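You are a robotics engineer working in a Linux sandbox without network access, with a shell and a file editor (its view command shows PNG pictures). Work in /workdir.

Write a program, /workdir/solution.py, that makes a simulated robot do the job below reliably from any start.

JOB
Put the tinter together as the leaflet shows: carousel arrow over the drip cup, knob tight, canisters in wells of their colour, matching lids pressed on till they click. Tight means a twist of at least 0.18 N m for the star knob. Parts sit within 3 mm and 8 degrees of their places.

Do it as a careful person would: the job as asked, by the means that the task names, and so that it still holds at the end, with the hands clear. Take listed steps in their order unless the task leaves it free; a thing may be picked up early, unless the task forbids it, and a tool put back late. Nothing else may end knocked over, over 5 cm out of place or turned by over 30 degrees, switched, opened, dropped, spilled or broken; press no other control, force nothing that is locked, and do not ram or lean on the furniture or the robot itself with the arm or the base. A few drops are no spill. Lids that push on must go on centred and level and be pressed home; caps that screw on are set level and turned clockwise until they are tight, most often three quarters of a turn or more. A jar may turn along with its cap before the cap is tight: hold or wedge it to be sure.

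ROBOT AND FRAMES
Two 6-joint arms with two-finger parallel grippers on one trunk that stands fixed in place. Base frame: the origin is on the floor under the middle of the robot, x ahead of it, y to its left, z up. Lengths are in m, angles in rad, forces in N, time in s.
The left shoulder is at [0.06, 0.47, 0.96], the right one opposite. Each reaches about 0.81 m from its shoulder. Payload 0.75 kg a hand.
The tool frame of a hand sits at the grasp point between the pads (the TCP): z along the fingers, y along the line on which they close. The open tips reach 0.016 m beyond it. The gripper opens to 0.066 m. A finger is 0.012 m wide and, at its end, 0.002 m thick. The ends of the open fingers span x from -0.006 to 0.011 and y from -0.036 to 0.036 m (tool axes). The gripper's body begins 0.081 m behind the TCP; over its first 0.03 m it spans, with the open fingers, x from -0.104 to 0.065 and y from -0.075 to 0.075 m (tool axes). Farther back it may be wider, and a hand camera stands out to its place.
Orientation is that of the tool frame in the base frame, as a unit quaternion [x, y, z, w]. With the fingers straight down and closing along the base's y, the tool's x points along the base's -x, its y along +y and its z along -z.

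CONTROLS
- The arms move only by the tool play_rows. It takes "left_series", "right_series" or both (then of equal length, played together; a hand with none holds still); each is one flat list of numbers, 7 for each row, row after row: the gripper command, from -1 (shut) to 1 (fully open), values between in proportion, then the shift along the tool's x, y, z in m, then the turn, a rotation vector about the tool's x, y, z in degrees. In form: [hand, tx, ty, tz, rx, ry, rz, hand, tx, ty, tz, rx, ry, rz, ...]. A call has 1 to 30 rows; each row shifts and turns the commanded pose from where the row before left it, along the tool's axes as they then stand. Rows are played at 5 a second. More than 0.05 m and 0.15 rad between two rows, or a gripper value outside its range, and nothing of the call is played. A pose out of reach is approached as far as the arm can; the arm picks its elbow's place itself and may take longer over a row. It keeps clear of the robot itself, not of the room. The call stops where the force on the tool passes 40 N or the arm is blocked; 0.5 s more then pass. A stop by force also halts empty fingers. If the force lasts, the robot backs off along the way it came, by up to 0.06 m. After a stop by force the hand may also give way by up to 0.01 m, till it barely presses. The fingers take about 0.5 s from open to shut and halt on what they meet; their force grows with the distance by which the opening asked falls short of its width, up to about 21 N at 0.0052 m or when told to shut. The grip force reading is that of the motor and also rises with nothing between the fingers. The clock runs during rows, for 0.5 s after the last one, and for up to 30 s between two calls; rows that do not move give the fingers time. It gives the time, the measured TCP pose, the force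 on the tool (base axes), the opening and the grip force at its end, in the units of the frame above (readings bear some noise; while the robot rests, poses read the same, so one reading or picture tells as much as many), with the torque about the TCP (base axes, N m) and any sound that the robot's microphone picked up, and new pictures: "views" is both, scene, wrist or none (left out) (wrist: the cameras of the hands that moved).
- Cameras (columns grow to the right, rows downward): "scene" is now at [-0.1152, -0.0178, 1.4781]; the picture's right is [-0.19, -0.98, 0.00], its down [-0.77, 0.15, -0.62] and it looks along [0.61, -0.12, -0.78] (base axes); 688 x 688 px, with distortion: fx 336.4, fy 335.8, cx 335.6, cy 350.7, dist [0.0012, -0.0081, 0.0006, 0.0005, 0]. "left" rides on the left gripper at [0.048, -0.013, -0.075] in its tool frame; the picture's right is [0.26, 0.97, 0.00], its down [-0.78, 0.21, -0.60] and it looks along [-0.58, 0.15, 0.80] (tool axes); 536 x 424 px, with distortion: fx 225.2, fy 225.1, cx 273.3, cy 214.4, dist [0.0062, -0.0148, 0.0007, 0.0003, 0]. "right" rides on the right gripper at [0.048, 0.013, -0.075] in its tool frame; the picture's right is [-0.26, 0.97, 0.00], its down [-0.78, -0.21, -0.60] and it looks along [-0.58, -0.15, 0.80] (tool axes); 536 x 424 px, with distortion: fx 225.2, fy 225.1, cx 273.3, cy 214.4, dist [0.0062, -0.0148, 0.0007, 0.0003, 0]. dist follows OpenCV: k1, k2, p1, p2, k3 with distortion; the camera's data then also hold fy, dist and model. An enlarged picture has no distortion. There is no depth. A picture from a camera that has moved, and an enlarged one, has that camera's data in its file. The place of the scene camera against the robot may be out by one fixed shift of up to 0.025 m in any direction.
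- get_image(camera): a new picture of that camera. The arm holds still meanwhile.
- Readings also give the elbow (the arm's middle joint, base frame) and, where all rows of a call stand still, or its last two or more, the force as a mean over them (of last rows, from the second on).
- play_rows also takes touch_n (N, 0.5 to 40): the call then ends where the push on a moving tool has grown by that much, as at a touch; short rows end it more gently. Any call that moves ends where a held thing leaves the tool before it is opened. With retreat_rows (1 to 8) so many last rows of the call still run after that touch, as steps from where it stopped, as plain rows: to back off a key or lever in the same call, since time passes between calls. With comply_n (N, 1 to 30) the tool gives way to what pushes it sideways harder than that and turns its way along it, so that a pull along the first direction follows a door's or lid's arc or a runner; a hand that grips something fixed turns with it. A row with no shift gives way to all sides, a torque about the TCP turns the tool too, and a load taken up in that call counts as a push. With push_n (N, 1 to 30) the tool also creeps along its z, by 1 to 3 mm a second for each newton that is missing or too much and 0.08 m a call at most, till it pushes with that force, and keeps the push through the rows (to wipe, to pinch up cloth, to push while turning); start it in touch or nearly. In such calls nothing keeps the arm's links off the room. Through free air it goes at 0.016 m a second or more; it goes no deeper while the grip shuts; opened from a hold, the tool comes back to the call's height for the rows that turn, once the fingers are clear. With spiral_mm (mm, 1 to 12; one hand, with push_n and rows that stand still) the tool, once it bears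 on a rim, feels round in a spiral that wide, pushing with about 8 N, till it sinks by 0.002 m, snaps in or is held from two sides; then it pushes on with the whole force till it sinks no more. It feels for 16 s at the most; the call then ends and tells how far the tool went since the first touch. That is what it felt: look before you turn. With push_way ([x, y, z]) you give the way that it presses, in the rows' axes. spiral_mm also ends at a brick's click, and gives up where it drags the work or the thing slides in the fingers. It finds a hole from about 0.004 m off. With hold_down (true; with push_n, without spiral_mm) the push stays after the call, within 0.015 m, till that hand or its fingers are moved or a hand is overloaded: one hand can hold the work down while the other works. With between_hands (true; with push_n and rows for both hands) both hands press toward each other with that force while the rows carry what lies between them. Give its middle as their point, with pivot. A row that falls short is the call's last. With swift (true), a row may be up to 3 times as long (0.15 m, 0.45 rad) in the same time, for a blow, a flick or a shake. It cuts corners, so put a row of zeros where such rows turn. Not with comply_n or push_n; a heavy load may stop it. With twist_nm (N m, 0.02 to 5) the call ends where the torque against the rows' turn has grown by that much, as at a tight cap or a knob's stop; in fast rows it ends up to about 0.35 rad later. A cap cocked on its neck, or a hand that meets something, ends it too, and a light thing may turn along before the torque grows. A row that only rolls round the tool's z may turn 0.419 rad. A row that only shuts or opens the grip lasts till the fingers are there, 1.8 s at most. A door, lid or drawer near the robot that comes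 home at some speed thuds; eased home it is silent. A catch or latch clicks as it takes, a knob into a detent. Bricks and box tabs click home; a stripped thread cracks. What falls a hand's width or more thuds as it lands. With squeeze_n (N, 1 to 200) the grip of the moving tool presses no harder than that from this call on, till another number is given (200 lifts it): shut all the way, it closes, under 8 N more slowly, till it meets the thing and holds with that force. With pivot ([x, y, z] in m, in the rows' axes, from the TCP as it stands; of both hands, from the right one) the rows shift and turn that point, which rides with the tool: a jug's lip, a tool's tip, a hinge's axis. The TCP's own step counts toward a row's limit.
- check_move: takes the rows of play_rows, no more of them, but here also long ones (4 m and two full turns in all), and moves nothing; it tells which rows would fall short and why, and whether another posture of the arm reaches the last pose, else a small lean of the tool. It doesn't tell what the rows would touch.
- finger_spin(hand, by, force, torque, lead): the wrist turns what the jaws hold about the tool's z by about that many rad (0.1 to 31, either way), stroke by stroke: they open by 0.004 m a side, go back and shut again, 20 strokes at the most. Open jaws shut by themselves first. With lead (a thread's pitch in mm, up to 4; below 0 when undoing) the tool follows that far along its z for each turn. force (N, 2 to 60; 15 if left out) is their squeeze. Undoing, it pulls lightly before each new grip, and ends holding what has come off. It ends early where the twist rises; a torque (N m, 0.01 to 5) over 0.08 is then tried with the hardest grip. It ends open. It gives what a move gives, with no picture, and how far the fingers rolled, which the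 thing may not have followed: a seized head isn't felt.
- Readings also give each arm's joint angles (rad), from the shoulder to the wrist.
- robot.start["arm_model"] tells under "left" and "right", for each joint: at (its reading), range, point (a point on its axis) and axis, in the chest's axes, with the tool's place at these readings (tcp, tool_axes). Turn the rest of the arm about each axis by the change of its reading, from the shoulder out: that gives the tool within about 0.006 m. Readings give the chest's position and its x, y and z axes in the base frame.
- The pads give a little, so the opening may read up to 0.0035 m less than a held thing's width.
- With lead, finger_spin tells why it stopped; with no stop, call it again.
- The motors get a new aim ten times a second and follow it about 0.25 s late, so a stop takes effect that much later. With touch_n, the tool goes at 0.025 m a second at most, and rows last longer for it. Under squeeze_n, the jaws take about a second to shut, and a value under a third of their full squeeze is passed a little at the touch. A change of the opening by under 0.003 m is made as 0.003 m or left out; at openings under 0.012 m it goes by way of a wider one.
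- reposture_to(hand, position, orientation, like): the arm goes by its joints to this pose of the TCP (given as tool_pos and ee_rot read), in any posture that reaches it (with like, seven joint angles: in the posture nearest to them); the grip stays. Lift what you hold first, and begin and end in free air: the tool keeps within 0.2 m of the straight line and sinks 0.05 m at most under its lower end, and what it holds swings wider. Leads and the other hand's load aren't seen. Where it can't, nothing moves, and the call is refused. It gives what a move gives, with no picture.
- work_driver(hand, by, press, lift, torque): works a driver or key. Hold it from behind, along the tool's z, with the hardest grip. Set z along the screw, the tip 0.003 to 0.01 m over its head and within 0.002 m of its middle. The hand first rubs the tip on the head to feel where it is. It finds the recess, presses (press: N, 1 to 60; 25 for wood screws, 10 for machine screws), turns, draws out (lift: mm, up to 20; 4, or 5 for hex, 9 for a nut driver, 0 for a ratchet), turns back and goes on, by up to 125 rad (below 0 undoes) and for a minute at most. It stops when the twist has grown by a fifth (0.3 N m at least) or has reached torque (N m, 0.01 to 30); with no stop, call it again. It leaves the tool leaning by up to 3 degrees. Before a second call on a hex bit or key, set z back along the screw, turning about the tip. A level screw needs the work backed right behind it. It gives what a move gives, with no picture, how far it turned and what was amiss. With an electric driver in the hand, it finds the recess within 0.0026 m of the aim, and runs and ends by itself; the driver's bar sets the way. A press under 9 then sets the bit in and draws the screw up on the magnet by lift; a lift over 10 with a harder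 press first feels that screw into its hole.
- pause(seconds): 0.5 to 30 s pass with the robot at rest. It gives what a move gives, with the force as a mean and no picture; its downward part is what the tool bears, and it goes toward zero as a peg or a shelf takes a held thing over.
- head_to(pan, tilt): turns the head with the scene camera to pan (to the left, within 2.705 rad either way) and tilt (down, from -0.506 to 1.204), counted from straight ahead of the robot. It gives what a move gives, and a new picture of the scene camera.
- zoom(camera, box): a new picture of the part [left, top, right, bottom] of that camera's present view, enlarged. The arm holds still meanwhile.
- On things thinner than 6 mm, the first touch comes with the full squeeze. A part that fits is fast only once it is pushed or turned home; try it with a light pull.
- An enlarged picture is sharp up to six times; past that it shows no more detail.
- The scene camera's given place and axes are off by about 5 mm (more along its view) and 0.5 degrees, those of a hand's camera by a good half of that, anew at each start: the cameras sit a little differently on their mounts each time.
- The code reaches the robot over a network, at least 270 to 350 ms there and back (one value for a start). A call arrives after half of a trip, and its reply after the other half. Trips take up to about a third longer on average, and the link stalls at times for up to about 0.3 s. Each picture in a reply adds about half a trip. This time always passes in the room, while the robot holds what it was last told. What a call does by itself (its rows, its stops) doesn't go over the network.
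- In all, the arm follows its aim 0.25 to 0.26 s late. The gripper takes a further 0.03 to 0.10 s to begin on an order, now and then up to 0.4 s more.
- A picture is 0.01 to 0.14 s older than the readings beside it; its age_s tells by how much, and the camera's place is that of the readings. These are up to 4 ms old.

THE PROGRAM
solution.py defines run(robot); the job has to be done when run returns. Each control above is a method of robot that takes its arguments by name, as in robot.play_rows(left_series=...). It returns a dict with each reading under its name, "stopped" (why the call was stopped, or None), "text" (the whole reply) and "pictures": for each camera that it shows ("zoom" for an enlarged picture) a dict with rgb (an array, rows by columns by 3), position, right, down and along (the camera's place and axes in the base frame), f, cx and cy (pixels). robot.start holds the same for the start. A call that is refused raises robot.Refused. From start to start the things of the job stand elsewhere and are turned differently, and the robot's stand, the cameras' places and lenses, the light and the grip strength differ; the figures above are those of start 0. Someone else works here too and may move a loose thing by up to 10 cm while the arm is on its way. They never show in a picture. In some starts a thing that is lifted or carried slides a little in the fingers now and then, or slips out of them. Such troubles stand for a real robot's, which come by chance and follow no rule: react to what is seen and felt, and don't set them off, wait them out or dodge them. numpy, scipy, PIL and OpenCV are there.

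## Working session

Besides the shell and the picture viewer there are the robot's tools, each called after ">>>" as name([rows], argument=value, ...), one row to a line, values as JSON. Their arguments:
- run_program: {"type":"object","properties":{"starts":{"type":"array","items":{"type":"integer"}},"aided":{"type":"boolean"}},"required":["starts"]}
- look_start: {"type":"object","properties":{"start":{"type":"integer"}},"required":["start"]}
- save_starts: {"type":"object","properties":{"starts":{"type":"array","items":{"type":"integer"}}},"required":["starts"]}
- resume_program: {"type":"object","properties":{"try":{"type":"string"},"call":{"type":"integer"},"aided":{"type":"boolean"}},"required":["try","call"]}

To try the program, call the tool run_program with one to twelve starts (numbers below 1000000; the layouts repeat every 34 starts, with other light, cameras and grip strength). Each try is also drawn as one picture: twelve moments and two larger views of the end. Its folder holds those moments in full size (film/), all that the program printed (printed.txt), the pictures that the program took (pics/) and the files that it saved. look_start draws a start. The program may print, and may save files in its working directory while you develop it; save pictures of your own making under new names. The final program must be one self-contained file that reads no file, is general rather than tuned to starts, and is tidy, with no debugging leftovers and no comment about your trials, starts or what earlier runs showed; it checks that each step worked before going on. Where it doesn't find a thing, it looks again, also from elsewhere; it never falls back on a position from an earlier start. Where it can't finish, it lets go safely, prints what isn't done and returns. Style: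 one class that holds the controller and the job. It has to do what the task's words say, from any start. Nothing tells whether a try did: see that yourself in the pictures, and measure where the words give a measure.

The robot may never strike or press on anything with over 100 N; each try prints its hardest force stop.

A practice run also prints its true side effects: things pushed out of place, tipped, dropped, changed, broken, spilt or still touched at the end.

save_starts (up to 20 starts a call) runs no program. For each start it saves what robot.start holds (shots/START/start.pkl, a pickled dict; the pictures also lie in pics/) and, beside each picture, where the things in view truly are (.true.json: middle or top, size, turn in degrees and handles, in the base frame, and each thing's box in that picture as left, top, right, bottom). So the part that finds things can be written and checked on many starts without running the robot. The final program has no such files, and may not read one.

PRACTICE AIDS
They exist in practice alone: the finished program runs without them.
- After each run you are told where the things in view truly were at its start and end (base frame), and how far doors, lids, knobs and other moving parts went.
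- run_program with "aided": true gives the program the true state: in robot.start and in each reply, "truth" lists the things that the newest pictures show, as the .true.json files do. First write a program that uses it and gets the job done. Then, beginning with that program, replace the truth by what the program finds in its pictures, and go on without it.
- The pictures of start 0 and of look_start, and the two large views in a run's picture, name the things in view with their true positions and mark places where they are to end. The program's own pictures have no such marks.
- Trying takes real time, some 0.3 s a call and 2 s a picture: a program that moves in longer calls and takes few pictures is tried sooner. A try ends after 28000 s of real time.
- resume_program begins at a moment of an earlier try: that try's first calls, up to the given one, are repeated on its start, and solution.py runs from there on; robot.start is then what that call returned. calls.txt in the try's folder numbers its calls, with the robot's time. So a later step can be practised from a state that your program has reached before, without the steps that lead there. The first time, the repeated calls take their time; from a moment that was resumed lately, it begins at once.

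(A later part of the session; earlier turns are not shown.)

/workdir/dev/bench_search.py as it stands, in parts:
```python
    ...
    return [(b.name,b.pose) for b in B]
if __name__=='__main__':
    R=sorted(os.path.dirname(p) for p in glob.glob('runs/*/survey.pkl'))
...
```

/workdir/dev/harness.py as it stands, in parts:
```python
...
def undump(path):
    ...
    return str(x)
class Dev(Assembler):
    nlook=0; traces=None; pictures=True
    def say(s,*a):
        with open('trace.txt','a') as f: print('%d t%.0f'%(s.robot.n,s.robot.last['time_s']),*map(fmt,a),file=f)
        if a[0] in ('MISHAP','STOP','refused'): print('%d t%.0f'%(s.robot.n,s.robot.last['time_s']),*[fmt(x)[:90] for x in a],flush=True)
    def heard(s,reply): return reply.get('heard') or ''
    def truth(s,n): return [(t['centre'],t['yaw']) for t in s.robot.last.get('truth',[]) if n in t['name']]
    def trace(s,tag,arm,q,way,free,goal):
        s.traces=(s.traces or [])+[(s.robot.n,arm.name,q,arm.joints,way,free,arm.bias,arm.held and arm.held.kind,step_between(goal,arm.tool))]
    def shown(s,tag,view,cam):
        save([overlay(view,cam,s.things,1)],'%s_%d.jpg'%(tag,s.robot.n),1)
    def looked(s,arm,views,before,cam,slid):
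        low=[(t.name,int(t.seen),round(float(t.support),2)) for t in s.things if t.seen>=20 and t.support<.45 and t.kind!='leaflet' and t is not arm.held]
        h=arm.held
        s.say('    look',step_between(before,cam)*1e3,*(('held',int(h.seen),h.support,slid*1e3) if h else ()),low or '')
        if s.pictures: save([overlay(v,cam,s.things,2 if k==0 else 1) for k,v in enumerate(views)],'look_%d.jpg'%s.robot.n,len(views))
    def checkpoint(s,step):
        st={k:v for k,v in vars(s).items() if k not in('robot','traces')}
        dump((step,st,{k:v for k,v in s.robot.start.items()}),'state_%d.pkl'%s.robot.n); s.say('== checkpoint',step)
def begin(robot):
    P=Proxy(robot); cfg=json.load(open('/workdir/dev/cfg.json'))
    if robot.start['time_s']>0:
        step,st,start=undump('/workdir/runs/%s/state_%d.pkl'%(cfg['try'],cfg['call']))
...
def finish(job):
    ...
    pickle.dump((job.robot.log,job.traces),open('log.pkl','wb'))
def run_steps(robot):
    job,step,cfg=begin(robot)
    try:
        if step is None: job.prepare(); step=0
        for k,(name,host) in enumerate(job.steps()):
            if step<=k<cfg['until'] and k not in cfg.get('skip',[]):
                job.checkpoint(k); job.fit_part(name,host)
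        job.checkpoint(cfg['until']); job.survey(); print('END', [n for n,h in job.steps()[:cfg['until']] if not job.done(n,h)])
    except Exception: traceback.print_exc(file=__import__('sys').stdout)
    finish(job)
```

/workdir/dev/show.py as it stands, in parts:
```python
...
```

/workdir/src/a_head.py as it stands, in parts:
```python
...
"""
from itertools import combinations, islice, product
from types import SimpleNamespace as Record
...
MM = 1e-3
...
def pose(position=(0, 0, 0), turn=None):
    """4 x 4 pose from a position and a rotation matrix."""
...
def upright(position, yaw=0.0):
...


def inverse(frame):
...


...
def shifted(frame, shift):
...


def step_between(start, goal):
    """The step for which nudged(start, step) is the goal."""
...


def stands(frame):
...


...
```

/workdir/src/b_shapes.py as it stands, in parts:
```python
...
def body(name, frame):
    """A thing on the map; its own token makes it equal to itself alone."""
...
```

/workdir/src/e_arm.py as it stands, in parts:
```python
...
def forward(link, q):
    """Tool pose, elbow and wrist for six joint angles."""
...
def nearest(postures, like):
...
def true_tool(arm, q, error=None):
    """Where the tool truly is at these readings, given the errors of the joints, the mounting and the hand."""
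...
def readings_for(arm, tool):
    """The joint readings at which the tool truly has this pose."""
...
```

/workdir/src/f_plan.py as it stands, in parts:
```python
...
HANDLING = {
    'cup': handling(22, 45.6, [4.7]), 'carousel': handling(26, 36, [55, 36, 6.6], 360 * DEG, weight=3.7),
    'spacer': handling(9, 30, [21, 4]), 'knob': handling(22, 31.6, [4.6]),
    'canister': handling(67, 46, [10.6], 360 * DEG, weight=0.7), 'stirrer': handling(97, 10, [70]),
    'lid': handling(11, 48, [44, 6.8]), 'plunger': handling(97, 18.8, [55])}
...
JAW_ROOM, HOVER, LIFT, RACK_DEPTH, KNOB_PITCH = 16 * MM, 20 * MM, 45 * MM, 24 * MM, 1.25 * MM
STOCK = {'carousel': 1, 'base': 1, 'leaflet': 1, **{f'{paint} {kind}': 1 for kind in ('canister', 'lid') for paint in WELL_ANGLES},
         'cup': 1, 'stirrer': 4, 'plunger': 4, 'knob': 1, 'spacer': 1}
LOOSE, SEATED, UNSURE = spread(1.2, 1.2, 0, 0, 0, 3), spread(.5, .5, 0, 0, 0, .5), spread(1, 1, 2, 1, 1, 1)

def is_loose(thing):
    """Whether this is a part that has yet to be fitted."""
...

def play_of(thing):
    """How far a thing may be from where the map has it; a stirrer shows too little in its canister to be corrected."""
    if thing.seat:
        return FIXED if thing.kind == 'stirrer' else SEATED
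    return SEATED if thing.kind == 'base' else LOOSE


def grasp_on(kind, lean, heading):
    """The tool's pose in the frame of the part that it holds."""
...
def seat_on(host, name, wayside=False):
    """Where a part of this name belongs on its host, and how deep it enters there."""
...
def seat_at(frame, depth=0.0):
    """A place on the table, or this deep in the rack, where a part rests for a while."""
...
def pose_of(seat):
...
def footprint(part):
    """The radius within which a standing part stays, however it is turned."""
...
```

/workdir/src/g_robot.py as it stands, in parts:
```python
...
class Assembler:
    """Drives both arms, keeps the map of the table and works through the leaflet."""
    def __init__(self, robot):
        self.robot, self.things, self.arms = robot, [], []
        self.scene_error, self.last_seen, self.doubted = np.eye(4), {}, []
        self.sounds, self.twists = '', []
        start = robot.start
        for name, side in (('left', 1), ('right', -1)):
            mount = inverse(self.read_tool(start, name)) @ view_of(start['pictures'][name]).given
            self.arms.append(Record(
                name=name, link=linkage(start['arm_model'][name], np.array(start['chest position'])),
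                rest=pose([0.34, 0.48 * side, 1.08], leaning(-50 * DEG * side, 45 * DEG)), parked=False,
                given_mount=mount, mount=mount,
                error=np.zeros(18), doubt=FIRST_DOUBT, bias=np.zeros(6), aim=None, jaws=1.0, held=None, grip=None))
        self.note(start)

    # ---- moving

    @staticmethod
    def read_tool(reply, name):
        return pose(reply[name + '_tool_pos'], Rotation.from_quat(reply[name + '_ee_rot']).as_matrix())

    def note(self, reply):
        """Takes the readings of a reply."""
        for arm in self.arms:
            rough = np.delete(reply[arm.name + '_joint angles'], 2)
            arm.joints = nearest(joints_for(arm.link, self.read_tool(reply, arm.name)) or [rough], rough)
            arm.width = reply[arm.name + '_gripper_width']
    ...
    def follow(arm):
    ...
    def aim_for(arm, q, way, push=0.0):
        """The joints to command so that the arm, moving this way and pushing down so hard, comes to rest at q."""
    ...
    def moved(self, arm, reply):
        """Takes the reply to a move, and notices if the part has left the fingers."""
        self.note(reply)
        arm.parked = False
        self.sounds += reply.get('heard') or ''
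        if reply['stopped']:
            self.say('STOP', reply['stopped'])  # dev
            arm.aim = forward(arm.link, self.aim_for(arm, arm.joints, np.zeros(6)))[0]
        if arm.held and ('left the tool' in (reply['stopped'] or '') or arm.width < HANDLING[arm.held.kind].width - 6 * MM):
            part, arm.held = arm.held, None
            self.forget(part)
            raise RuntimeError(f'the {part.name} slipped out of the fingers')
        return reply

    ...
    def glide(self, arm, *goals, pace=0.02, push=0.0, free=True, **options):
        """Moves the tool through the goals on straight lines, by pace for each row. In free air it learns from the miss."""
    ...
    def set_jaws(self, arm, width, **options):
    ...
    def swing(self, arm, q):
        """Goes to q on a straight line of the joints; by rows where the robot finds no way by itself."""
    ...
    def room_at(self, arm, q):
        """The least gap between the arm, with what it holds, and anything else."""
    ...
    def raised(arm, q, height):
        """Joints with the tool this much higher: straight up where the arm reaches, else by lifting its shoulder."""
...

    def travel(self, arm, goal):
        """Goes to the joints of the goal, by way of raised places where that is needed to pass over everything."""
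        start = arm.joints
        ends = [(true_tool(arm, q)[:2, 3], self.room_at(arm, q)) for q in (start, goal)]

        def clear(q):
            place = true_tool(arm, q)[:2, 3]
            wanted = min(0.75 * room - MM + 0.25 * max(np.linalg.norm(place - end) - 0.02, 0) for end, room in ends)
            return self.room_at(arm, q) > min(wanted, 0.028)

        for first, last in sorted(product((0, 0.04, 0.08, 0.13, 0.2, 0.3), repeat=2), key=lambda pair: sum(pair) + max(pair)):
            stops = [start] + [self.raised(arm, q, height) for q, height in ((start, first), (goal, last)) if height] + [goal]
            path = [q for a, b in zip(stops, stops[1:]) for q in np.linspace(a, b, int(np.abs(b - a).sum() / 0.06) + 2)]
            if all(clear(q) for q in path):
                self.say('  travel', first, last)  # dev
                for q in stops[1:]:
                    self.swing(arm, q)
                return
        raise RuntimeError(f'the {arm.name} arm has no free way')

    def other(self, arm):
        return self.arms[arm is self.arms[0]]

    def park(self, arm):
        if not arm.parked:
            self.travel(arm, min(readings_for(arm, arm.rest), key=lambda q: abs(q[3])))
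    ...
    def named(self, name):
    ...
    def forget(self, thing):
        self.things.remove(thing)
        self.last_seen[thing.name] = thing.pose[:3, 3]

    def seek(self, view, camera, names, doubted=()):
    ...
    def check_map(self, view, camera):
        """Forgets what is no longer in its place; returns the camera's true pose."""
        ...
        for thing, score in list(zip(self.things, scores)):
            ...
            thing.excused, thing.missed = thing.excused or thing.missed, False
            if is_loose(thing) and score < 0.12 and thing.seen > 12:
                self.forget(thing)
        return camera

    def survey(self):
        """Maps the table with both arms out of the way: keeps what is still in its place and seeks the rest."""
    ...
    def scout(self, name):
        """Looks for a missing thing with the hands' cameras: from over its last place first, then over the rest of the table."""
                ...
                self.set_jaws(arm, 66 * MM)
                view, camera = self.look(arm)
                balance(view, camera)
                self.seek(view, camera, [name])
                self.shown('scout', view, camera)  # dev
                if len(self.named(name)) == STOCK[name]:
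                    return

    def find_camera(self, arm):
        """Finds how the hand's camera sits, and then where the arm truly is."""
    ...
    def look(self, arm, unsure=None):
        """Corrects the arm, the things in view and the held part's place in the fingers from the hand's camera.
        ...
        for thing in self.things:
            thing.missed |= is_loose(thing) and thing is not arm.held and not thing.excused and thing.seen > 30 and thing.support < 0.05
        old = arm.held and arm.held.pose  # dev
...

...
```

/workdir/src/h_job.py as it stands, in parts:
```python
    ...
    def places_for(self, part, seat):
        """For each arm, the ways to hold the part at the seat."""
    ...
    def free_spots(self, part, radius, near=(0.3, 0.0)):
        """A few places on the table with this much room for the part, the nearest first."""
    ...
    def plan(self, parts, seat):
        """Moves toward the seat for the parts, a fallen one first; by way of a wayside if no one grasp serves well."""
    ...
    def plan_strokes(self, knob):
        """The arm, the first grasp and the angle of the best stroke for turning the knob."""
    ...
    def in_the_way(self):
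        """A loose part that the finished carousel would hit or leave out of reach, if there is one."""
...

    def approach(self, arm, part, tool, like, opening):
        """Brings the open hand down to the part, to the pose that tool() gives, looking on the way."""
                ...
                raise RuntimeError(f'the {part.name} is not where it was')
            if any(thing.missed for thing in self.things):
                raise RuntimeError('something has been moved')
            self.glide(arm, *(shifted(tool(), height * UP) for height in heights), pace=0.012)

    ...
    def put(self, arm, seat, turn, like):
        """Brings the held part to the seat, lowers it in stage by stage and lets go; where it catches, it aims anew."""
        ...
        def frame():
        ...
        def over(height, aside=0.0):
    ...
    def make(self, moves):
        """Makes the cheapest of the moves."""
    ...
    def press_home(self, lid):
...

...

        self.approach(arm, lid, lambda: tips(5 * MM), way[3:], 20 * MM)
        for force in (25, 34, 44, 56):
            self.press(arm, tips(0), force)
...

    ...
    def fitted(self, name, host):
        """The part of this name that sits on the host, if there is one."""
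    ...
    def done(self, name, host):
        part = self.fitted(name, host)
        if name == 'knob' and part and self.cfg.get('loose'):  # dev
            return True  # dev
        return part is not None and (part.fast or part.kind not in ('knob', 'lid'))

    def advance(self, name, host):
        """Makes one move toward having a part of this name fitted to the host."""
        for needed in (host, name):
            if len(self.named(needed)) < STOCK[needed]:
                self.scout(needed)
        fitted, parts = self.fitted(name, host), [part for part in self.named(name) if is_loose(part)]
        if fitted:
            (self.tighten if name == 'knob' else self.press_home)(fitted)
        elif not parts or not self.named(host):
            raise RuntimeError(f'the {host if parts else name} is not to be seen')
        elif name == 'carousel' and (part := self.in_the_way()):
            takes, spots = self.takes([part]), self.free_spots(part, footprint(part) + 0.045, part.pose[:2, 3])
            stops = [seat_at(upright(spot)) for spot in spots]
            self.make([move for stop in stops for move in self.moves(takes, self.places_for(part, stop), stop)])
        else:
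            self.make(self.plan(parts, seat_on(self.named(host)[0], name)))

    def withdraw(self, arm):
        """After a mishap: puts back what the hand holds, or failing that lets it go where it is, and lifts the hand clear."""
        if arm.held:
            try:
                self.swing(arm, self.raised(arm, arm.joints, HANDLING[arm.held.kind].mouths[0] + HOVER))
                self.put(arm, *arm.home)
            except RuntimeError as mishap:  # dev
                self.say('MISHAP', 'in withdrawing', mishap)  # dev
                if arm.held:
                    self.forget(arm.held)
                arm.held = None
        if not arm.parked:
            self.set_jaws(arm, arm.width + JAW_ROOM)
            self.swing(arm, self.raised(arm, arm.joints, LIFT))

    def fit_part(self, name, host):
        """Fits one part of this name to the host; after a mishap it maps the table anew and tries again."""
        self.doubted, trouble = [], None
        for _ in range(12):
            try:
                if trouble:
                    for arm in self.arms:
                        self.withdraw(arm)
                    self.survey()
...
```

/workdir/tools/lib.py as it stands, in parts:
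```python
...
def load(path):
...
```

>>> resume_program(try="023_start114", call=574)

```text
start 114: the program ran to its end; ended at 1042 s after 47 calls; force stops 0; side effects: none; picture: runs/026_start114/film.png
truly, at the start (base frame, m): drip cup middle [0.419, 0.243, 0.756], turned -103.0 degrees; tinter carousel middle [0.55, 0.025, 0.757], turned -107.0 degrees; brass spacer middle [0.506, 0.254, 0.744], turned -102.0 degrees; red tint canister middle [0.429, -0.505, 0.777], turned -1.0 degrees; tint stirrer middle [0.62, -0.31, 0.794], turned 30.0 degrees; pump plunger middle [0.748, -0.391, 0.799], turned -84.0 degrees; yellow tint canister middle [0.33, -0.32, 0.777], turned -32.0 degrees; tint stirrer middle [0.635, -0.436, 0.794], turned 1.0 degrees; pump plunger middle [0.753, -0.441, 0.799], turned -84.0 degrees; blue tint canister middle [0.439, -0.61, 0.777], turned 21.0 degrees; tint stirrer middle [0.661, -0.498, 0.794], turned -10.0 degrees; pump plunger middle [0.759, -0.49, 0.799], turned -84.0 degrees; green tint canister middle [0.359, -0.44, 0.777], turned 0.0 degrees; tint stirrer middle [0.606, -0.596, 0.794], turned -31.0 degrees; pump plunger middle [0.764, -0.54, 0.799], turned -84.0 degrees; star knob middle [0.574, 0.244, 0.754], turned -75.0 degrees
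truly, at the end (base frame, m): drip cup middle [0.449, -0.21, 0.764], turned -148.0 degrees; tinter carousel middle [0.54, -0.21, 0.827], turned -89.0 degrees; brass spacer middle [0.54, -0.21, 0.848], turned -164.0 degrees; red tint canister middle [0.489, -0.16, 0.853], turned 136.0 degrees; tint stirrer middle [0.583, -0.165, 0.874], turned 43.0 degrees; pump plunger middle [0.748, -0.391, 0.799], turned -84.0 degrees; yellow tint canister middle [0.49, -0.261, 0.853], turned -134.0 degrees; tint stirrer middle [0.499, -0.252, 0.874], turned 18.0 degrees; pump plunger middle [0.753, -0.441, 0.799], turned -84.0 degrees; blue tint canister middle [0.591, -0.26, 0.853], turned -44.0 degrees; tint stirrer middle [0.583, -0.252, 0.874], turned 17.0 degrees; pump plunger middle [0.759, -0.49, 0.799], turned -84.0 degrees; green tint canister middle [0.591, -0.157, 0.853], turned 46.0 degrees; tint stirrer middle [0.498, -0.168, 0.874], turned 15.0 degrees; pump plunger middle [0.764, -0.54, 0.799], turned -84.0 degrees; star knob middle [0.54, -0.21, 0.867], turned 150.0 degrees
588 t983 refused [-0.4 2.2 22.1 -21.0 -4.8 -16.5] [7.5 4.3 11.0 -3.8 14.2 -19.5]
END []
```

```bash
cd /workdir; grep -m4 -H MISHAP runs/02[0-3]*/trace.txt runs/01[3-9]*/trace.txt | cut -c1-150; python dev/show.py 026_start114 574 592 -q | cut -c1-220
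```

```text
runs/020_start102/trace.txt:130 t242 MISHAP the carousel does not go into its place
runs/020_start104/trace.txt:12 t26 MISHAP the cup is not where it was
runs/023_start102/trace.txt:57 t92 MISHAP no hand can bring the part to its place
runs/023_start102/trace.txt:63 t101 MISHAP no hand can bring the part to its place
runs/023_start102/trace.txt:66 t101 MISHAP no hand can bring the part to its place
runs/023_start102/trace.txt:69 t101 MISHAP no hand can bring the part to its place
runs/023_start114/trace.txt:671 t1117 MISHAP the blue lid does not sit in its place
runs/023_start114/trace.txt:732 t1272 MISHAP the blue lid is not to be seen
runs/023_start114/trace.txt:793 t1423 MISHAP the blue lid is not to be seen
runs/023_start114/trace.txt:854 t1575 MISHAP the blue lid is not to be seen
runs/013_start102/trace.txt:414 t564 MISHAP no hand can bring the stirrer to its place
runs/013_start102/trace.txt:420 t573 MISHAP no hand can bring the stirrer to its place
runs/013_start102/trace.txt:433 t598 MISHAP the right arm has no free way
runs/013_start105/trace.txt:134 t207 MISHAP the right arm finds no way: it found no way there; nothing moved
runs/013_start105/trace.txt:140 t214 MISHAP the green canister is not to be seen
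runs/013_start105/trace.txt:143 t214 MISHAP the green canister is not to be seen
runs/013_start105/trace.txt:207 t315 MISHAP the yellow canister slipped out of the fingers
runs/018_start102/trace.txt:140 t199 MISHAP the carousel does not go into its place
runs/018_start105/trace.txt:322 t613 MISHAP the red canister slipped out of the fingers
runs/018_start105/trace.txt:328 t618 MISHAP the red canister is not to be seen
runs/018_start105/trace.txt:331 t618 MISHAP the red canister is not to be seen
runs/018_start105/trace.txt:334 t618 MISHAP the red canister is not to be seen
runs/019_start105/trace.txt:157 t214 MISHAP the green canister slipped out of the fingers
runs/019_start139/trace.txt:155 t194 MISHAP the green canister slipped out of the fingers
runs/019_start139/trace.txt:430 t519 MISHAP the blue canister slipped out of the fingers
575 reposture_to right t964.3 [0.5832, -0.1802, 1.0119] w 0.0207 g 0.1 F [-0.3, 0.4, -1.2] T [0.05, -0.06, 0.0] q [0.333, 0.686, 0.0, 0.819, 0.555, 1.354, 2.103]  
576 reposture_to right t968.8 [0.4596, -0.4068, 0.8455] w 0.0207 g 0.0 F [3.8, 0.4, -1.8] T [0.0, 0.02, -0.02] q [-0.037, 0.22, 0.0, 2.211, -2.14, -0.482, -1.602]  
577 reposture_to right t970.2 [0.4592, -0.4095, 0.805] w 0.0207 g 0.0 F [0.4, 0.7, 1.2] T [0.0, 0.06, -0.03] q [-0.037, 0.333, 0.0, 2.229, -1.904, -0.412, -1.864]  
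578 play_rows right t971.6 [0.4582, -0.4105, 0.8032] w 0.0643 g 0.0 F [0.2, 0.3, 1.5] T [0.03, 0.0, 0.05] q [-0.037, 0.337, 0.0, 2.229, -1.915, -0.408, -1.855]  
580 play_rows right t973.8 [0.4599, -0.4109, 0.7807] w 0.0643 g 0.1 F [-2.7, 0.2, 0.9] T [0.07, 0.0, 0.0] q [-0.037, 0.41, 0.0, 2.222, -1.778, -0.387, -2.004]  
582 play_rows right t976.4 [0.4594, -0.4123, 0.7579] w 0.0643 g 0.1 F [-3.2, -0.1, 2.2] T [0.03, -0.02, 0.01] q [-0.037, 0.48, 0.0, 2.218, -1.614, -0.37, -2.173]  
583 play_rows right t978.2 [0.4609, -0.4125, 0.7586] w 0.0464 g 24.9 F [-2.3, 0.4, 1.0] T [-0.05, 0.0, -0.06] q [-0.037, 0.482, 0.0, 2.217, -1.595, -0.368, -2.197]  
585 play_rows right t980.7 [0.4616, -0.41, 0.8047] w 0.0464 g 24.4 F [0.5, 0.7, -2.6] T [-0.04, 0.0, -0.01] q [-0.04, 0.34, 0.0, 2.222, -1.902, -0.412, -1.873]  
587 reposture_to right t983.3 [0.4618, -0.4078, 0.8459] w 0.0464 g 25.1 F [-0.5, 0.6, -2.1] T [-0.03, -0.05, 0.01] q [-0.044, 0.223, 0.0, 2.213, -2.093, -0.478, -1.66]  
589 play_rows right t988.5 [0.4862, -0.1713, 1.0369] w 0.0464 g 25.0 F [-4.0, -3.7, -2.7] T [-0.02, -0.06, -0.01] q [0.75, 0.435, 0.0, 1.096, -0.375, 1.431, -1.957]  
590 reposture_to right t989.9 [0.4856, -0.1725, 0.9582] w 0.0464 g 25.5 F [0.4, 0.9, 1.0] T [0.0, 0.08, 0.03] q [0.75, 0.459, 0.0, 1.318, -0.403, 1.208, -1.833]  
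592 play_rows right t992.5 [0.487, -0.173, 0.9461] w 0.0464 g 25.5 F [0.6, 0.6, 1.5] T [-0.03, 0.09, 0.02] q [0.749, 0.471, 0.0, 1.342, -0.41, 1.175, -1.82]  
```

```bash
cd /workdir; cat dev/plan_test.py; cat dev/t_survey.py; python - <<'E'
import pickle
m=pickle.load(open('/workdir/dev/maps.pkl','rb'))
print(type(m),len(m)); 
k=list(m)[0] if isinstance(m,dict) else 0
print(m[k])
E
ls shots/0 shots/0/pics
```

```text
exec(open('/workdir/tools/lib.py').read())
import sys
M=pickle.load(open('dev/maps.pkl','rb')); st=pickle.load(open('shots/0/start.pkl','rb'))
arms=[Record(name=h,link=linkage(st['arm_model'][h],np.array(st['chest position'])),error=np.zeros(18)) for h in ('left','right')]
print(len(FINGER_SKIN),len(HAND_SKIN),arms[0].link)
for run in list(M)[int(sys.argv[1]):int(sys.argv[2])]:
    B=[body(*b) for b in M[run]]; g=lambda n:[b for b in B if b.name==n]
    base=g('base')[0].pose; car=base@pose([0,0,.07]); print(run,base[:2,3])
    P=np.array([b.pose[:3,3] for b in g('plunger')]); d=np.linalg.svd(P-P.mean(0))[2][0]
    B.append(body('rack',upright([*P.mean(0)[:2],TABLE_Z],np.arctan2(d[1],d[0])+np.pi/2)))
    can={c:car@upright([.06*np.cos(a),.06*np.sin(a),.0064],a) for c,a in WELL_ANGLES.items()}
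    steps=[('cup',base@pose([-.09,0,.006])),('carousel',car),('spacer',car@pose([0,0,.034])),('knob',car@pose([0,0,.043]))]
    steps+=[(c+' canister',can[c]) for c in can]+[('stirrer',can[c]@pose([0,0,.004])) for c in can]+[(c+' lid',can[c]@pose([0,0,.0678])) for c in can]+[('plunger',can[c]@pose([.036,0,.003])) for c in can]
    done=[]
    for name,seat in steps:
        kind=name.split()[-1]; t=time.time(); best=[]
        for arm in arms:
            puts=grasps_at(arm,kind,seat,HANDLING[kind].mouth+HOVER,B+[body(name,seat)])
            for part in g(name):
                if any(part is d for d in done): continue
                takes=grasps_at(arm,kind,part.pose,.045,B)
                best.append((*best_pair(kind,takes,puts),arm.name,part,len(takes),puts[:,0].min(initial=99)))
        c,a,b,h,part,_,_=min(best,key=lambda x:x[0])
        print('  %-16s %5.1f %-5s'%(name,c,h),None if a is None else ((a[1:3]/DEG).round(),round(b[2]/DEG),a[0].round(1),b[0].round(1)),'put min',[round(float(x[-1]),1) for x in (best[0],best[-1])],'%.1fs'%(time.time()-t))
        if a is None: part=[p for p in g(name) if not any(p is d for d in done)][0]
        part.pose=seat; done.append(part)
exec(open('/workdir/dev/harness.py').read())
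import sys
run=sys.argv[1]; n=int(sys.argv[2])
st=pickle.load(open('/workdir/shots/2/start.pkl','rb'))
class R: start=st
j=Dev.__new__(Dev); j.robot=type('P',(),dict(n=0,last={'time_s':0},start=st))(); 
Assembler.__init__(j,j.robot)
fs=sorted(glob.glob('/workdir/runs/%s/pics/*zoom.png'%run))[n:n+3]; print(fs)
view=panorama([view_of(load(f[:-4])) for f in fs]); cam=view.given; balance(view,cam)
t=time.time(); cam=j.map_afresh(view,cam); print(time.time()-t)
for b in j.things: print(b.name,b.pose[:3,3],round(b.score,2),round(b.pose[2,2],1))
<class 'dict'> 11
[('carousel', array([[ 0.98229252,  0.18735367,  0.        ,  0.5065675 ],
       [-0.18735367,  0.98229252,  0.        ,  0.10269066],
       [ 0.        ,  0.        ,  1.        ,  0.74      ],
       [ 0.        ,  0.        ,  0.        ,  1.        ]])), ('base', array([[ 0.99999933, -0.00116107,  0.        ,  0.54371127],
       [ 0.00116107,  0.99999933,  0.        , -0.12619305],
       [ 0.        ,  0.        ,  1.        ,  0.74      ],
       [ 0.        ,  0.        ,  0.        ,  1.        ]])), ('leaflet', array([[ 0.99987578, -0.01576171,  0.        ,  0.69577689],
       [ 0.01576171,  0.99987578,  0.        ,  0.02248899],
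       [ 0.        ,  0.        ,  1.        ,  0.74      ],
       [ 0.        ,  0.        ,  0.        ,  1.        ]])), ('green canister', array([[ 0.91558154, -0.40213236,  0.        ,  0.31159379],
       [ 0.40213236,  0.91558154,  0.        , -0.32100607],
       [ 0.        ,  0.        ,  1.        ,  0.74      ],
       [ 0.        ,  0.        ,  0.        ,  1.        ]])), ('red canister', array([[ 0.96543873,  0.26063013,  0.        ,  0.3101698 ],
       [-0.26063013,  0.96543873,  0.        , -0.42031957],
       [ 0.        ,  0.        ,  1.        ,  0.74      ],
       [ 0.        ,  0.        ,  0.        ,  1.        ]])), ('blue canister', array([[ 0.8904022 , -0.45517461,  0.        ,  0.3678685 ],
       [ 0.45517461,  0.8904022 ,  0.        , -0.51792953],
       [ 0.        ,  0.        ,  1.        ,  0.74      ],
       [ 0.        ,  0.        ,  0.        ,  1.        ]])), ('yellow canister', array([[ 0.9880592 ,  0.15407469,  0.        ,  0.32880013],
       [-0.15407469,  0.9880592 ,  0.        , -0.23399895],
       [ 0.        ,  0.        ,  1.        ,  0.74      ],
       [ 0.        ,  0.        ,  0.        ,  1.        ]])), ('green lid', array([[ 0.78963597,  0.61357561,  0.        ,  0.419295  ],
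       [-0.61357561,  0.78963597,  0.        , -0.42657347],
       [ 0.        ,  0.        ,  1.        ,  0.74      ],
       [ 0.        ,  0.        ,  0.        ,  1.        ]])), ('red lid', array([[ 0.88046652,  0.47410833,  0.        ,  0.51568547],
       [-0.47410833,  0.88046652,  0.        , -0.35214827],
       [ 0.        ,  0.        ,  1.        ,  0.74      ],
       [ 0.        ,  0.        ,  0.        ,  1.        ]])), ('blue lid', array([[ 0.91632906,  0.40042608,  0.        ,  0.47185842],
       [-0.40042608,  0.91632906,  0.        , -0.27010914],
       [ 0.        ,  0.        ,  1.        ,  0.74      ],
       [ 0.        ,  0.        ,  0.        ,  1.        ]])), ('yellow lid', array([[ 0.75699938,  0.65341559,  0.        ,  0.46774514],
       [-0.65341559,  0.75699938,  0.        , -0.51315162],
       [ 0.        ,  0.        ,  1.        ,  0.74      ],
       [ 0.        ,  0.        ,  0.        ,  1.        ]])), ('cup', array([[ 0.8497995 , -0.52710606,  0.        ,  0.39035805],
       [ 0.52710606,  0.8497995 ,  0.        ,  0.28728753],
       [ 0.        ,  0.        ,  1.        ,  0.74      ],
       [ 0.        ,  0.        ,  0.        ,  1.        ]])), ('stirrer', array([[ 0.83201914, -0.55474692,  0.        ,  0.62519697],
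       [ 0.55474692,  0.83201914,  0.        , -0.21150505],
       [ 0.        ,  0.        ,  1.        ,  0.74      ],
       [ 0.        ,  0.        ,  0.        ,  1.        ]])), ('stirrer', array([[ 0.91363843,  0.40652776,  0.        ,  0.63500417],
       [-0.40652776,  0.91363843,  0.        , -0.34804314],
       [ 0.        ,  0.        ,  1.        ,  0.74      ],
       [ 0.        ,  0.        ,  0.        ,  1.        ]])), ('stirrer', array([[ 0.9809298 ,  0.19436236,  0.        ,  0.59773265],
       [-0.19436236,  0.9809298 ,  0.        , -0.47909387],
       [ 0.        ,  0.        ,  1.        ,  0.74      ],
       [ 0.        ,  0.        ,  0.        ,  1.        ]])), ('stirrer', array([[ 0.99849941, -0.05476253,  0.        ,  0.64130883],
       [ 0.05476253,  0.99849941,  0.        , -0.41579332],
       [ 0.        ,  0.        ,  1.        ,  0.74      ],
       [ 0.        ,  0.        ,  0.        ,  1.        ]])), ('plunger', array([[ 0.91444595,  0.40470804,  0.        ,  0.76356674],
       [-0.40470804,  0.91444595,  0.        , -0.40388109],
       [ 0.        ,  0.        ,  1.        ,  0.746     ],
       [ 0.        ,  0.        ,  0.        ,  1.        ]])), ('plunger', array([[ 0.89757277,  0.44086633,  0.        ,  0.77792188],
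       [-0.44086633,  0.89757277,  0.        , -0.45164371],
       [ 0.        ,  0.        ,  1.        ,  0.746     ],
       [ 0.        ,  0.        ,  0.        ,  1.        ]])), ('plunger', array([[ 0.93039371,  0.36656179,  0.        ,  0.74897917],
       [-0.36656179,  0.93039371,  0.        , -0.35601314],
       [ 0.        ,  0.        ,  1.        ,  0.746     ],
       [ 0.        ,  0.        ,  0.        ,  1.        ]])), ('plunger', array([[ 0.94571376,  0.32500076,  0.        ,  0.73433644],
       [-0.32500076,  0.94571376,  0.        , -0.30813545],
       [ 0.        ,  0.        ,  1.        ,  0.746     ],
       [ 0.        ,  0.        ,  0.        ,  1.        ]])), ('knob', array([[ 0.93577351, -0.35260166,  0.        ,  0.62109452],
       [ 0.35260166,  0.93577351,  0.        ,  0.28784359],
       [ 0.        ,  0.        ,  1.        ,  0.74      ],
       [ 0.        ,  0.        ,  0.        ,  1.        ]])), ('spacer', array([[ 0.85454325, -0.51938024,  0.        ,  0.4892362 ],
       [ 0.51938024,  0.85454325,  0.        ,  0.34064178],
       [ 0.        ,  0.        ,  1.        ,  0.74      ],
       [ 0.        ,  0.        ,  0.        ,  1.        ]]))]
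shots/0:
pics
start.pkl

shots/0/pics:
000_left.json
000_left.png
000_left.true.json
000_right.json
000_right.png
000_right.true.json
000_scene.json
000_scene.png
000_scene.true.json
```

```bash
cd /workdir; python - <<'E'
import re
g=open('src/g_robot.py').read(); h=open('src/h_job.py').read(); f=open('src/f_plan.py').read()
def sub(s,a,b):
    assert s.count(a)==1,(s.count(a),a); return s.replace(a,b)
# --- travel
a=g.index("    def travel(self, arm, goal):"); b=g.index("    def other(self, arm):")
g=g[:a]+'''    def travel(self, arm, goal):
        """Goes to the joints of the goal in short swings, by way of raised places where that is needed to keep well clear."""
        start = arm.joints
        ends = [(true_tool(arm, q), self.room_at(arm, q)) for q in (start, goal)]

        def clear(q, margin):
            steps = [(step_between(end, true_tool(arm, q)), room) for end, room in ends]
            wanted = min(0.75 * room - MM + 0.25 * max(np.linalg.norm(step[:2]) + 0.1 * np.linalg.norm(step[3:]) - 0.025, 0)
                         for step, room in steps)
            return self.room_at(arm, q) > min(wanted, margin)

        def divided(stops, pitch):
            return [q for a, b in zip(stops, stops[1:]) for q in np.linspace(a, b, int(np.abs(b - a).max() / pitch) + 2)[1:]]

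        heights = sorted(product((0, 0.04, 0.08, 0.13, 0.2, 0.3), repeat=2), key=lambda pair: sum(pair) + max(pair))
        for margin, (first, last) in product((0.048, 0.025), heights):
            stops = [start] + [self.raised(arm, q, height) for q, height in ((start, first), (goal, last)) if height] + [goal]
            if all(clear(q, margin) for q in divided(stops, 0.03)):
                self.say('  travel', margin, first, last)  # dev
                for q in divided(stops, 1.4):
                    self.swing(arm, q)
                return
        raise RuntimeError(f'the {arm.name} arm has no free way')

'''+g[b:]
g=sub(g,"""        self.note(start)

""","""        self.note(start)
        for arm in self.arms:
            self.reset_aim(arm)

""")
g=sub(g,"""    @staticmethod
    def rows_to(""","""    def reset_aim(self, arm):
        \"\"\"Takes the commanded pose to be the one that holds the arm where it is.\"\"\"
        arm.aim = forward(arm.link, self.aim_for(arm, arm.joints, np.zeros(6)))[0]

    @staticmethod
    def rows_to(""")
g=sub(g,"""            arm.aim = forward(arm.link, self.aim_for(arm, arm.joints, np.zeros(6)))[0]
        if arm.held and""","""            self.reset_aim(arm)
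        if arm.held and""")
g=sub(g,'''        self.things.remove(thing)
        self.last_seen[thing.name] = thing.pose[:3, 3]
''','''        """Takes a thing off the map, together with what sat on it."""
        for other in [other for other in self.things if other.seat and other.seat.host is thing]:
            self.forget(other)
        self.things = [other for other in self.things if other is not thing]
        self.last_seen[thing.name] = thing.pose[:3, 3]
''')
g=sub(g,"""            if is_loose(thing) and score < 0.12 and thing.seen > 12:
""","""            if is_watched(thing) and score < (0.12 if is_loose(thing) else 0.02) and thing.seen > 12:
""")
g=sub(g,"thing.missed |= is_loose(thing) and thing is not arm.held","thing.missed |= is_watched(thing) and thing is not arm.held")
f=sub(f,'''def play_of(thing):''','''def is_watched(thing):
    """Whether this is a part that may get out of place and that shows well enough to tell."""
    return is_loose(thing) or thing.kind in ('canister', 'lid', 'plunger')


def play_of(thing):''')
# --- job
h=sub(h,"""            if any(thing.missed for thing in self.things):
                raise RuntimeError('something has been moved')
            self.glide(arm, *(shifted""","""            self.expect_order()
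            self.glide(arm, *(shifted""")
h=sub(h,'''    def approach(self, arm''','''    def expect_order(self):
        for thing in self.things:
            if thing.missed:
                raise RuntimeError(f'the {thing.name} seems to have been moved')

    def approach(self, arm''')
h=sub(h,"""        self.look(arm)
        self.glide(arm, over(seat.depth + 8 * MM), pace=8 * MM)
""","""        self.look(arm)
        if seat is not arm.home[0]:
            self.expect_order()
        self.glide(arm, over(seat.depth + 8 * MM), pace=8 * MM)
""")
h=sub(h,"for force in (25, 34, 44, 56):","for force in (25, 34, 44, 56, 70, 85):")
a=h.index("    def advance(self, name, host):")
h=h[:a]+'''    def advance(self, name, host):
        """Makes one move toward having a part of this name fitted to the host."""
        if part := self.fitted(name, host):
            return (self.tighten if name == 'knob' else self.press_home)(part)
        moves = self.plan([part for part in self.named(name) if is_loose(part)], seat_on(self.named(host)[0], name))
        if name == 'carousel' and not min(moves, key=lambda move: move[0])[-1].wayside and (part := self.in_the_way()):
            takes, spots = self.takes([part]), self.free_spots(part, footprint(part) + 0.045, part.pose[:2, 3])
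            stops = [seat_at(upright(spot)) for spot in spots]
            moves = [move for stop in stops for move in self.moves(takes, self.places_for(part, stop), stop)]
        return self.make(moves)

    def withdraw(self, arm):
        """After a mishap: puts back what the hand holds, or failing that lets it go where it is, and lifts the hand clear."""
        if arm.held:
            try:
                self.swing(arm, self.raised(arm, arm.joints, HANDLING[arm.held.kind].mouths[0] + HOVER))
                self.put(arm, *arm.home)
            except RuntimeError as mishap:
                print(f'While putting it back: {mishap}.')
                self.say('MISHAP', 'in withdrawing', mishap)  # dev
                if arm.held:
                    self.forget(arm.held)
                arm.held = None
        if not arm.parked:
            self.set_jaws(arm, arm.width + JAW_ROOM)
            self.swing(arm, self.raised(arm, arm.joints, LIFT))

    def missing(self, *names):
        return [name for name in names if len(self.named(name)) < STOCK[name]]

    def fit_part(self, name, host):
        """Fits one part of this name to the host; after a mishap it maps the table anew and tries again."""
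        self.doubted, trouble, searches = [], None, 0
        for _ in range(14):
            try:
                if trouble:
                    for arm in self.arms:
                        self.withdraw(arm)
                    self.survey()
                trouble = None
                if self.done(name, host):
                    return
                for lost in self.missing(host, name):
                    self.scout(lost)
                for lost in self.missing(host, name):
                    searches += 1
                    raise RuntimeError(f'the {lost} is not to be seen')
                self.advance(name, host)
            except RuntimeError as mishap:
                print(f'Fitting the {name}: {mishap}.')
                self.say('MISHAP', mishap)  # dev
                trouble = mishap
                if searches > 1:
                    break
        if trouble or not self.done(name, host):
            raise RuntimeError(f'the {name} could not be fitted')

    def prepare(self):
        self.survey()
        for arm in self.arms:
            self.find_camera(arm)

    def undone(self):
        return [f'{name} on the {host}' for name, host in STEPS if not self.done(name, host)]

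    def assemble(self):
        """Works through the leaflet, checks the result with the hands clear and makes good what has come undone."""
        try:
            self.prepare()
            for _ in range(3):
                for name, host in STEPS:
                    self.checkpoint(0)  # dev
                    self.fit_part(name, host)
                self.survey()
                if not self.undone():
                    print('The tinter is assembled.')
                    return
        except (RuntimeError, self.robot.Refused) as trouble:
            print(f'Giving up: {trouble}.')
        for arm in self.arms:
            with suppress(RuntimeError, self.robot.Refused):
                self.withdraw(arm)
                self.park(arm)
        print('Not done:', ', '.join(self.undone()))


def run(robot):
    Assembler(robot).assemble()
'''
f=sub(f,"LOOSE, SEATED, UNSURE =","""STEPS = [('cup', 'base'), ('carousel', 'base'), ('spacer', 'carousel'), ('knob', 'base'),
         *((paint + ' canister', 'carousel') for paint in WELL_ANGLES),
         *((name.format(paint), paint + ' canister') for name in ('stirrer', '{} lid', 'plunger') for paint in WELL_ANGLES)]
LOOSE, SEATED, UNSURE =""")
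h=sub(h,"""        if name == 'knob' and part and self.cfg.get('loose'):  # dev
            return True  # dev
""","""        if name == 'knob' and part and self.cfg.get('loose'):  # dev
            return True  # dev
""")
open('src/g_robot.py','w').write(g); open('src/h_job.py','w').write(h); open('src/f_plan.py','w').write(f)
s=open('src/a_head.py').read(); s=sub(s,"from itertools","from contextlib import suppress\nfrom itertools"); open('src/a_head.py','w').write(s)
s=open('dev/harness.py').read()
a=s.index("def run_steps(robot):")
s=s[:a]+'''def run_steps(robot):
    job,step,cfg=begin(robot)
    if step is not None: job.prepare=lambda: None
    try: job.assemble()
    except Enough: pass
    except Exception: traceback.print_exc(file=__import__('sys').stdout)
    finish(job)
'''
s=s.replace("class Dev(Assembler):","class Enough(Exception): pass\nclass Dev(Assembler):")
s=sub(s,"""    def checkpoint(s,step):
        st={k:v for k,v in vars(s).items() if k not in('robot','traces')}
""","""    def checkpoint(s,step):
        if step==0:
            step=len(STEPS)-len(s.undone())
            if step>=s.cfg['until']<20: raise Enough()
        st={k:v for k,v in vars(s).items() if k not in('robot','traces','prepare')}
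""")
s=sub(s,"if a[0] in ('MISHAP','STOP','refused')","if a[0] in ('STOP',)")
open('dev/harness.py','w').write(s)
E
cat > tools/build.py <<'E'
import glob,re
src=''.join(open(f).read() for f in sorted(glob.glob('/workdir/src/[a-y]_*.py')))
out=''.join(l for l in src.splitlines(True) if not l.rstrip().endswith('# dev'))
open('/workdir/final.py','w').write(out)
compile(out,'final.py','exec'); print(len(out.splitlines()),'lines, longest',max(map(len,out.splitlines())))
E
python tools/build.py; python -m pyflakes final.py 2>&1 | head; grep -h "pressed.*snap" runs/02[0-6]*/trace.txt | awk '{print $4}' | sort | uniq -c; echo '{"until":20}' > dev/cfg.json; cat solution.py
```

```text
1621 lines, longest 145
python3.13: No module named pyflakes
      1 18
      1 25
      3 26
      6 34
      2 35
      2 40
      4 44
      1 46
exec(open('/workdir/dev/harness.py').read())
def run(robot): run_steps(robot)
```

```bash
cd /workdir; python - <<'E'
h=open('src/h_job.py').read()
def sub(s,a,b):
    assert s.count(a)==1,(s.count(a),a); return s.replace(a,b)
h=sub(h,'''    def missing(self, *names):
        return [name for name in names if len(self.named(name)) < STOCK[name]]

''','')
h=sub(h,'''                for lost in self.missing(host, name):
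                    self.scout(lost)
                for lost in self.missing(host, name):
                    searches += 1
                    raise RuntimeError(f'the {lost} is not to be seen')
                self.advance(name, host)
''','''                for needed in (host, name):
                    if len(self.named(needed)) < STOCK[needed] and searches < 4:
                        searches += 1
                        self.scout(needed)
                self.advance(name, host)
''')
h=sub(h,'''                if searches > 1:
                    break
''','')
h=sub(h,'''        moves = self.plan([part for part in self.named(name) if is_loose(part)], seat_on(self.named(host)[0], name))
''','''        parts = [part for part in self.named(name) if is_loose(part)]
        if not parts or not self.named(host):
            raise RuntimeError(f'the {host if parts else name} is not to be seen')
        moves = self.plan(parts, seat_on(self.named(host)[0], name))
''')
open('src/h_job.py','w').write(h)
E
cat > dev/dry.py <<'E'
"""Kinematic dry run of the planner on stored maps."""
exec(open('/workdir/dev/harness.py').read())
import sys
class Dry(Assembler):
    cfg={}; verbose=False
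    def say(s,*a):
        if s.verbose or a[0]=='MISHAP': print('   ',*map(fmt,a))
        if a[0]=='  travel': s.trav.append(a[1:])
        if 'cost' in a: s.mv.append((a[0],max(a[6],a[7]),a[-1] if isinstance(a[-1],str) else 'way'))
    def checkpoint(s,k): pass
    def prepare(s):
        for arm in s.arms: s.park(arm)
    def survey(s):
        for arm in s.arms: s.park(arm)
    def scout(s,n): pass
    def swing(s,arm,q): arm.joints=q; arm.parked=False; s.follow(arm); s.swings+=1
    def set_jaws(s,arm,width,**o): arm.width=width or 0.03
    def go(s,arm,tool):
        q=nearest(readings_for(arm,tool),arm.joints); s.swing(arm,q); s.swings-=1
    def take(s,arm,part,way):
        tool=part.pose@grasp_on(part.kind,*way[1:3]); s.park(s.other(arm))
        s.travel(arm,nearest(readings_for(arm,shifted(tool,LIFT*UP)),way[3:])); s.go(arm,tool)
        arm.width=HANDLING[part.kind].width; arm.held,arm.grip=part,inverse(arm.tool)@part.pose
        home=part.seat or seat_at(part.pose,RACK_DEPTH*(part.kind=='plunger' and stands(part.pose)))
        arm.home,part.seat=(home,0,way[3:]),None
        s.go(arm,shifted(tool,max(LIFT,home.depth+HOVER)*UP))
    def put(s,arm,seat,turn,like):
        part=arm.held; frame=pose_of(seat)@upright([0,0,0],turn); tool=frame@inverse(arm.grip)
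        s.travel(arm,nearest(readings_for(arm,shifted(tool,(seat.depth+HOVER)*UP)),like)); s.go(arm,tool)
        arm.held,part.seat,part.pose=None,seat if seat.host else None,frame
        arm.width+=JAW_ROOM; s.go(arm,shifted(tool,LIFT*UP))
    def tighten(s,knob):
        arm,way,angle=s.plan_strokes(knob); s.mv.append(('stroke%d'%round(angle/DEG),way[0],'final')); s.park(s.other(arm))
        s.travel(arm,nearest(readings_for(arm,shifted(knob.pose@grasp_on('knob',*way[1:3]),LIFT*UP)),way[3:]))
        knob.fast=True; knob.pose=shifted(knob.pose,-.0074*UP)
    def press_home(s,lid): lid.fast=True
def dry(things,verbose=False,start=pickle.load(open('/workdir/shots/0/start.pkl','rb'))):
    R=type('R',(),dict(start=start,Refused=KeyError)); j=Dry(R); j.verbose=verbose; j.trav=[]; j.mv=[]; j.swings=0
    j.things=things
    if not j.named('rack'):
        P=np.array([b.pose[:2,3] for b in j.named('plunger')]); d=np.linalg.svd(P-P.mean(0))[2][0]
        j.things.append(body('rack',upright([*P.mean(0),TABLE_Z],np.arctan2(d[1],d[0])+np.pi/2)))
    t=time.time(); j.assemble()
    print('   moves',len(j.mv),'swings',j.swings,'tight travels',sum(x[0]<.03 for x in j.trav),'high',sum(max(x[1:])>.15 for x in j.trav),'%.0fs'%(time.time()-t),[(n,round(float(c),1),w) for n,c,w in j.mv if c>4 or w!='final' or 'stroke' in n])
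    return j
if __name__=='__main__':
    M=pickle.load(open('/workdir/dev/maps.pkl','rb'))
    for f in glob.glob('/workdir/runs/0[2-9]*/state_*.pkl'):
        if int(f.split('_')[-1][:-4])<12 and int(f.split('/')[-2][:3])>=23:
            step,st,_=undump(f); M[f.split('/')[-2]]=[(b.name,b.pose) for b in st['things']]
    L={int(k.split('start')[-1])%34:k for k in sorted(M)}
    for l in sorted(L):
        if len(sys.argv)<2 or str(l) in sys.argv[1:]:
            print(l,L[l]); dry([body(*b) for b in M[L[l]]],'-v' in sys.argv)
E
python -c "
import pickle; print(list(pickle.load(open('/workdir/dev/maps.pkl','rb'))))"; timeout 550 python dev/dry.py 0 1 2 3 4 5 > /tmp/d1.txt 2>&1 & timeout 550 python dev/dry.py 6 7 8 9 10 11 12 13 14 > /tmp/d2.txt 2>&1; wait; cat /tmp/d1.txt /tmp/d2.txt
```

```text
['runs/008_start102', 'runs/008_start103', 'runs/008_start104', 'runs/009_start105', 'runs/009_start106', 'runs/009_start107', 'runs/009_start109', 'runs/009_start110', 'runs/009_start111', 'runs/009_start112', 'runs/009_start113']
0 runs/008_start102
Traceback (most recent call last):
  File "/workdir/dev/dry.py", line 54, in <module>
    print(l,L[l]); dry([body(*b) for b in M[L[l]]],'-v' in sys.argv)
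                   ~~~^^^^^^^^^^^^^^^^^^^^^^^^^^^^^^^^^^^^^^^^^^^^^^
  File "/workdir/dev/dry.py", line 43, in dry
    t=time.time(); j.assemble()
                   ~~~~~~~~~~^^
  File "all.py", line 1631, in assemble
    self.fit_part(name, host)
    ~~~~~~~~~~~~~^^^^^^^^^^^^
  File "all.py", line 1608, in fit_part
    self.advance(name, host)
    ~~~~~~~~~~~~^^^^^^^^^^^^
  File "all.py", line 1574, in advance
    return self.make(moves)
           ~~~~~~~~~^^^^^^^
  File "all.py", line 1491, in make
    self.say(part.name, arm.name, 'lean/heading', take[1:3] / DEG, put[2] / DEG, 'cost', take[0], put[0], seat.local[:3, 3] * 1e3 if seat.wayside else 'final')  # dev
    ~~~~~~~~^^^^^^^^^^^^^^^^^^^^^^^^^^^^^^^^^^^^^^^^^^^^^^^^^^^^^^^^^^^^^^^^^^^^^^^^^^^^^^^^^^^^^^^^^^^^^^^^^^^^^^^^^^^^^^^^^^^^^^^^^^^^^^^^^^^^^^^^^^^^^^^^^^^
  File "/workdir/dev/dry.py", line 9, in say
    if 'cost' in a: s.mv.append((a[0],max(a[6],a[7]),a[-1] if isinstance(a[-1],str) else 'way'))
       ^^^^^^^^^^^
ValueError: The truth value of an array with more than one element is ambiguous. Use a.any() or a.all()
7 runs/009_start109
Traceback (most recent call last):
  File "/workdir/dev/dry.py", line 54, in <module>
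    print(l,L[l]); dry([body(*b) for b in M[L[l]]],'-v' in sys.argv)
                   ~~~^^^^^^^^^^^^^^^^^^^^^^^^^^^^^^^^^^^^^^^^^^^^^^
  File "/workdir/dev/dry.py", line 43, in dry
    t=time.time(); j.assemble()
                   ~~~~~~~~~~^^
  File "all.py", line 1631, in assemble
    self.fit_part(name, host)
    ~~~~~~~~~~~~~^^^^^^^^^^^^
  File "all.py", line 1608, in fit_part
    self.advance(name, host)
    ~~~~~~~~~~~~^^^^^^^^^^^^
  File "all.py", line 1574, in advance
    return self.make(moves)
           ~~~~~~~~~^^^^^^^
  File "all.py", line 1491, in make
    self.say(part.name, arm.name, 'lean/heading', take[1:3] / DEG, put[2] / DEG, 'cost', take[0], put[0], seat.local[:3, 3] * 1e3 if seat.wayside else 'final')  # dev
    ~~~~~~~~^^^^^^^^^^^^^^^^^^^^^^^^^^^^^^^^^^^^^^^^^^^^^^^^^^^^^^^^^^^^^^^^^^^^^^^^^^^^^^^^^^^^^^^^^^^^^^^^^^^^^^^^^^^^^^^^^^^^^^^^^^^^^^^^^^^^^^^^^^^^^^^^^^^
  File "/workdir/dev/dry.py", line 9, in say
    if 'cost' in a: s.mv.append((a[0],max(a[6],a[7]),a[-1] if isinstance(a[-1],str) else 'way'))
       ^^^^^^^^^^^
ValueError: The truth value of an array with more than one element is ambiguous. Use a.any() or a.all()
```

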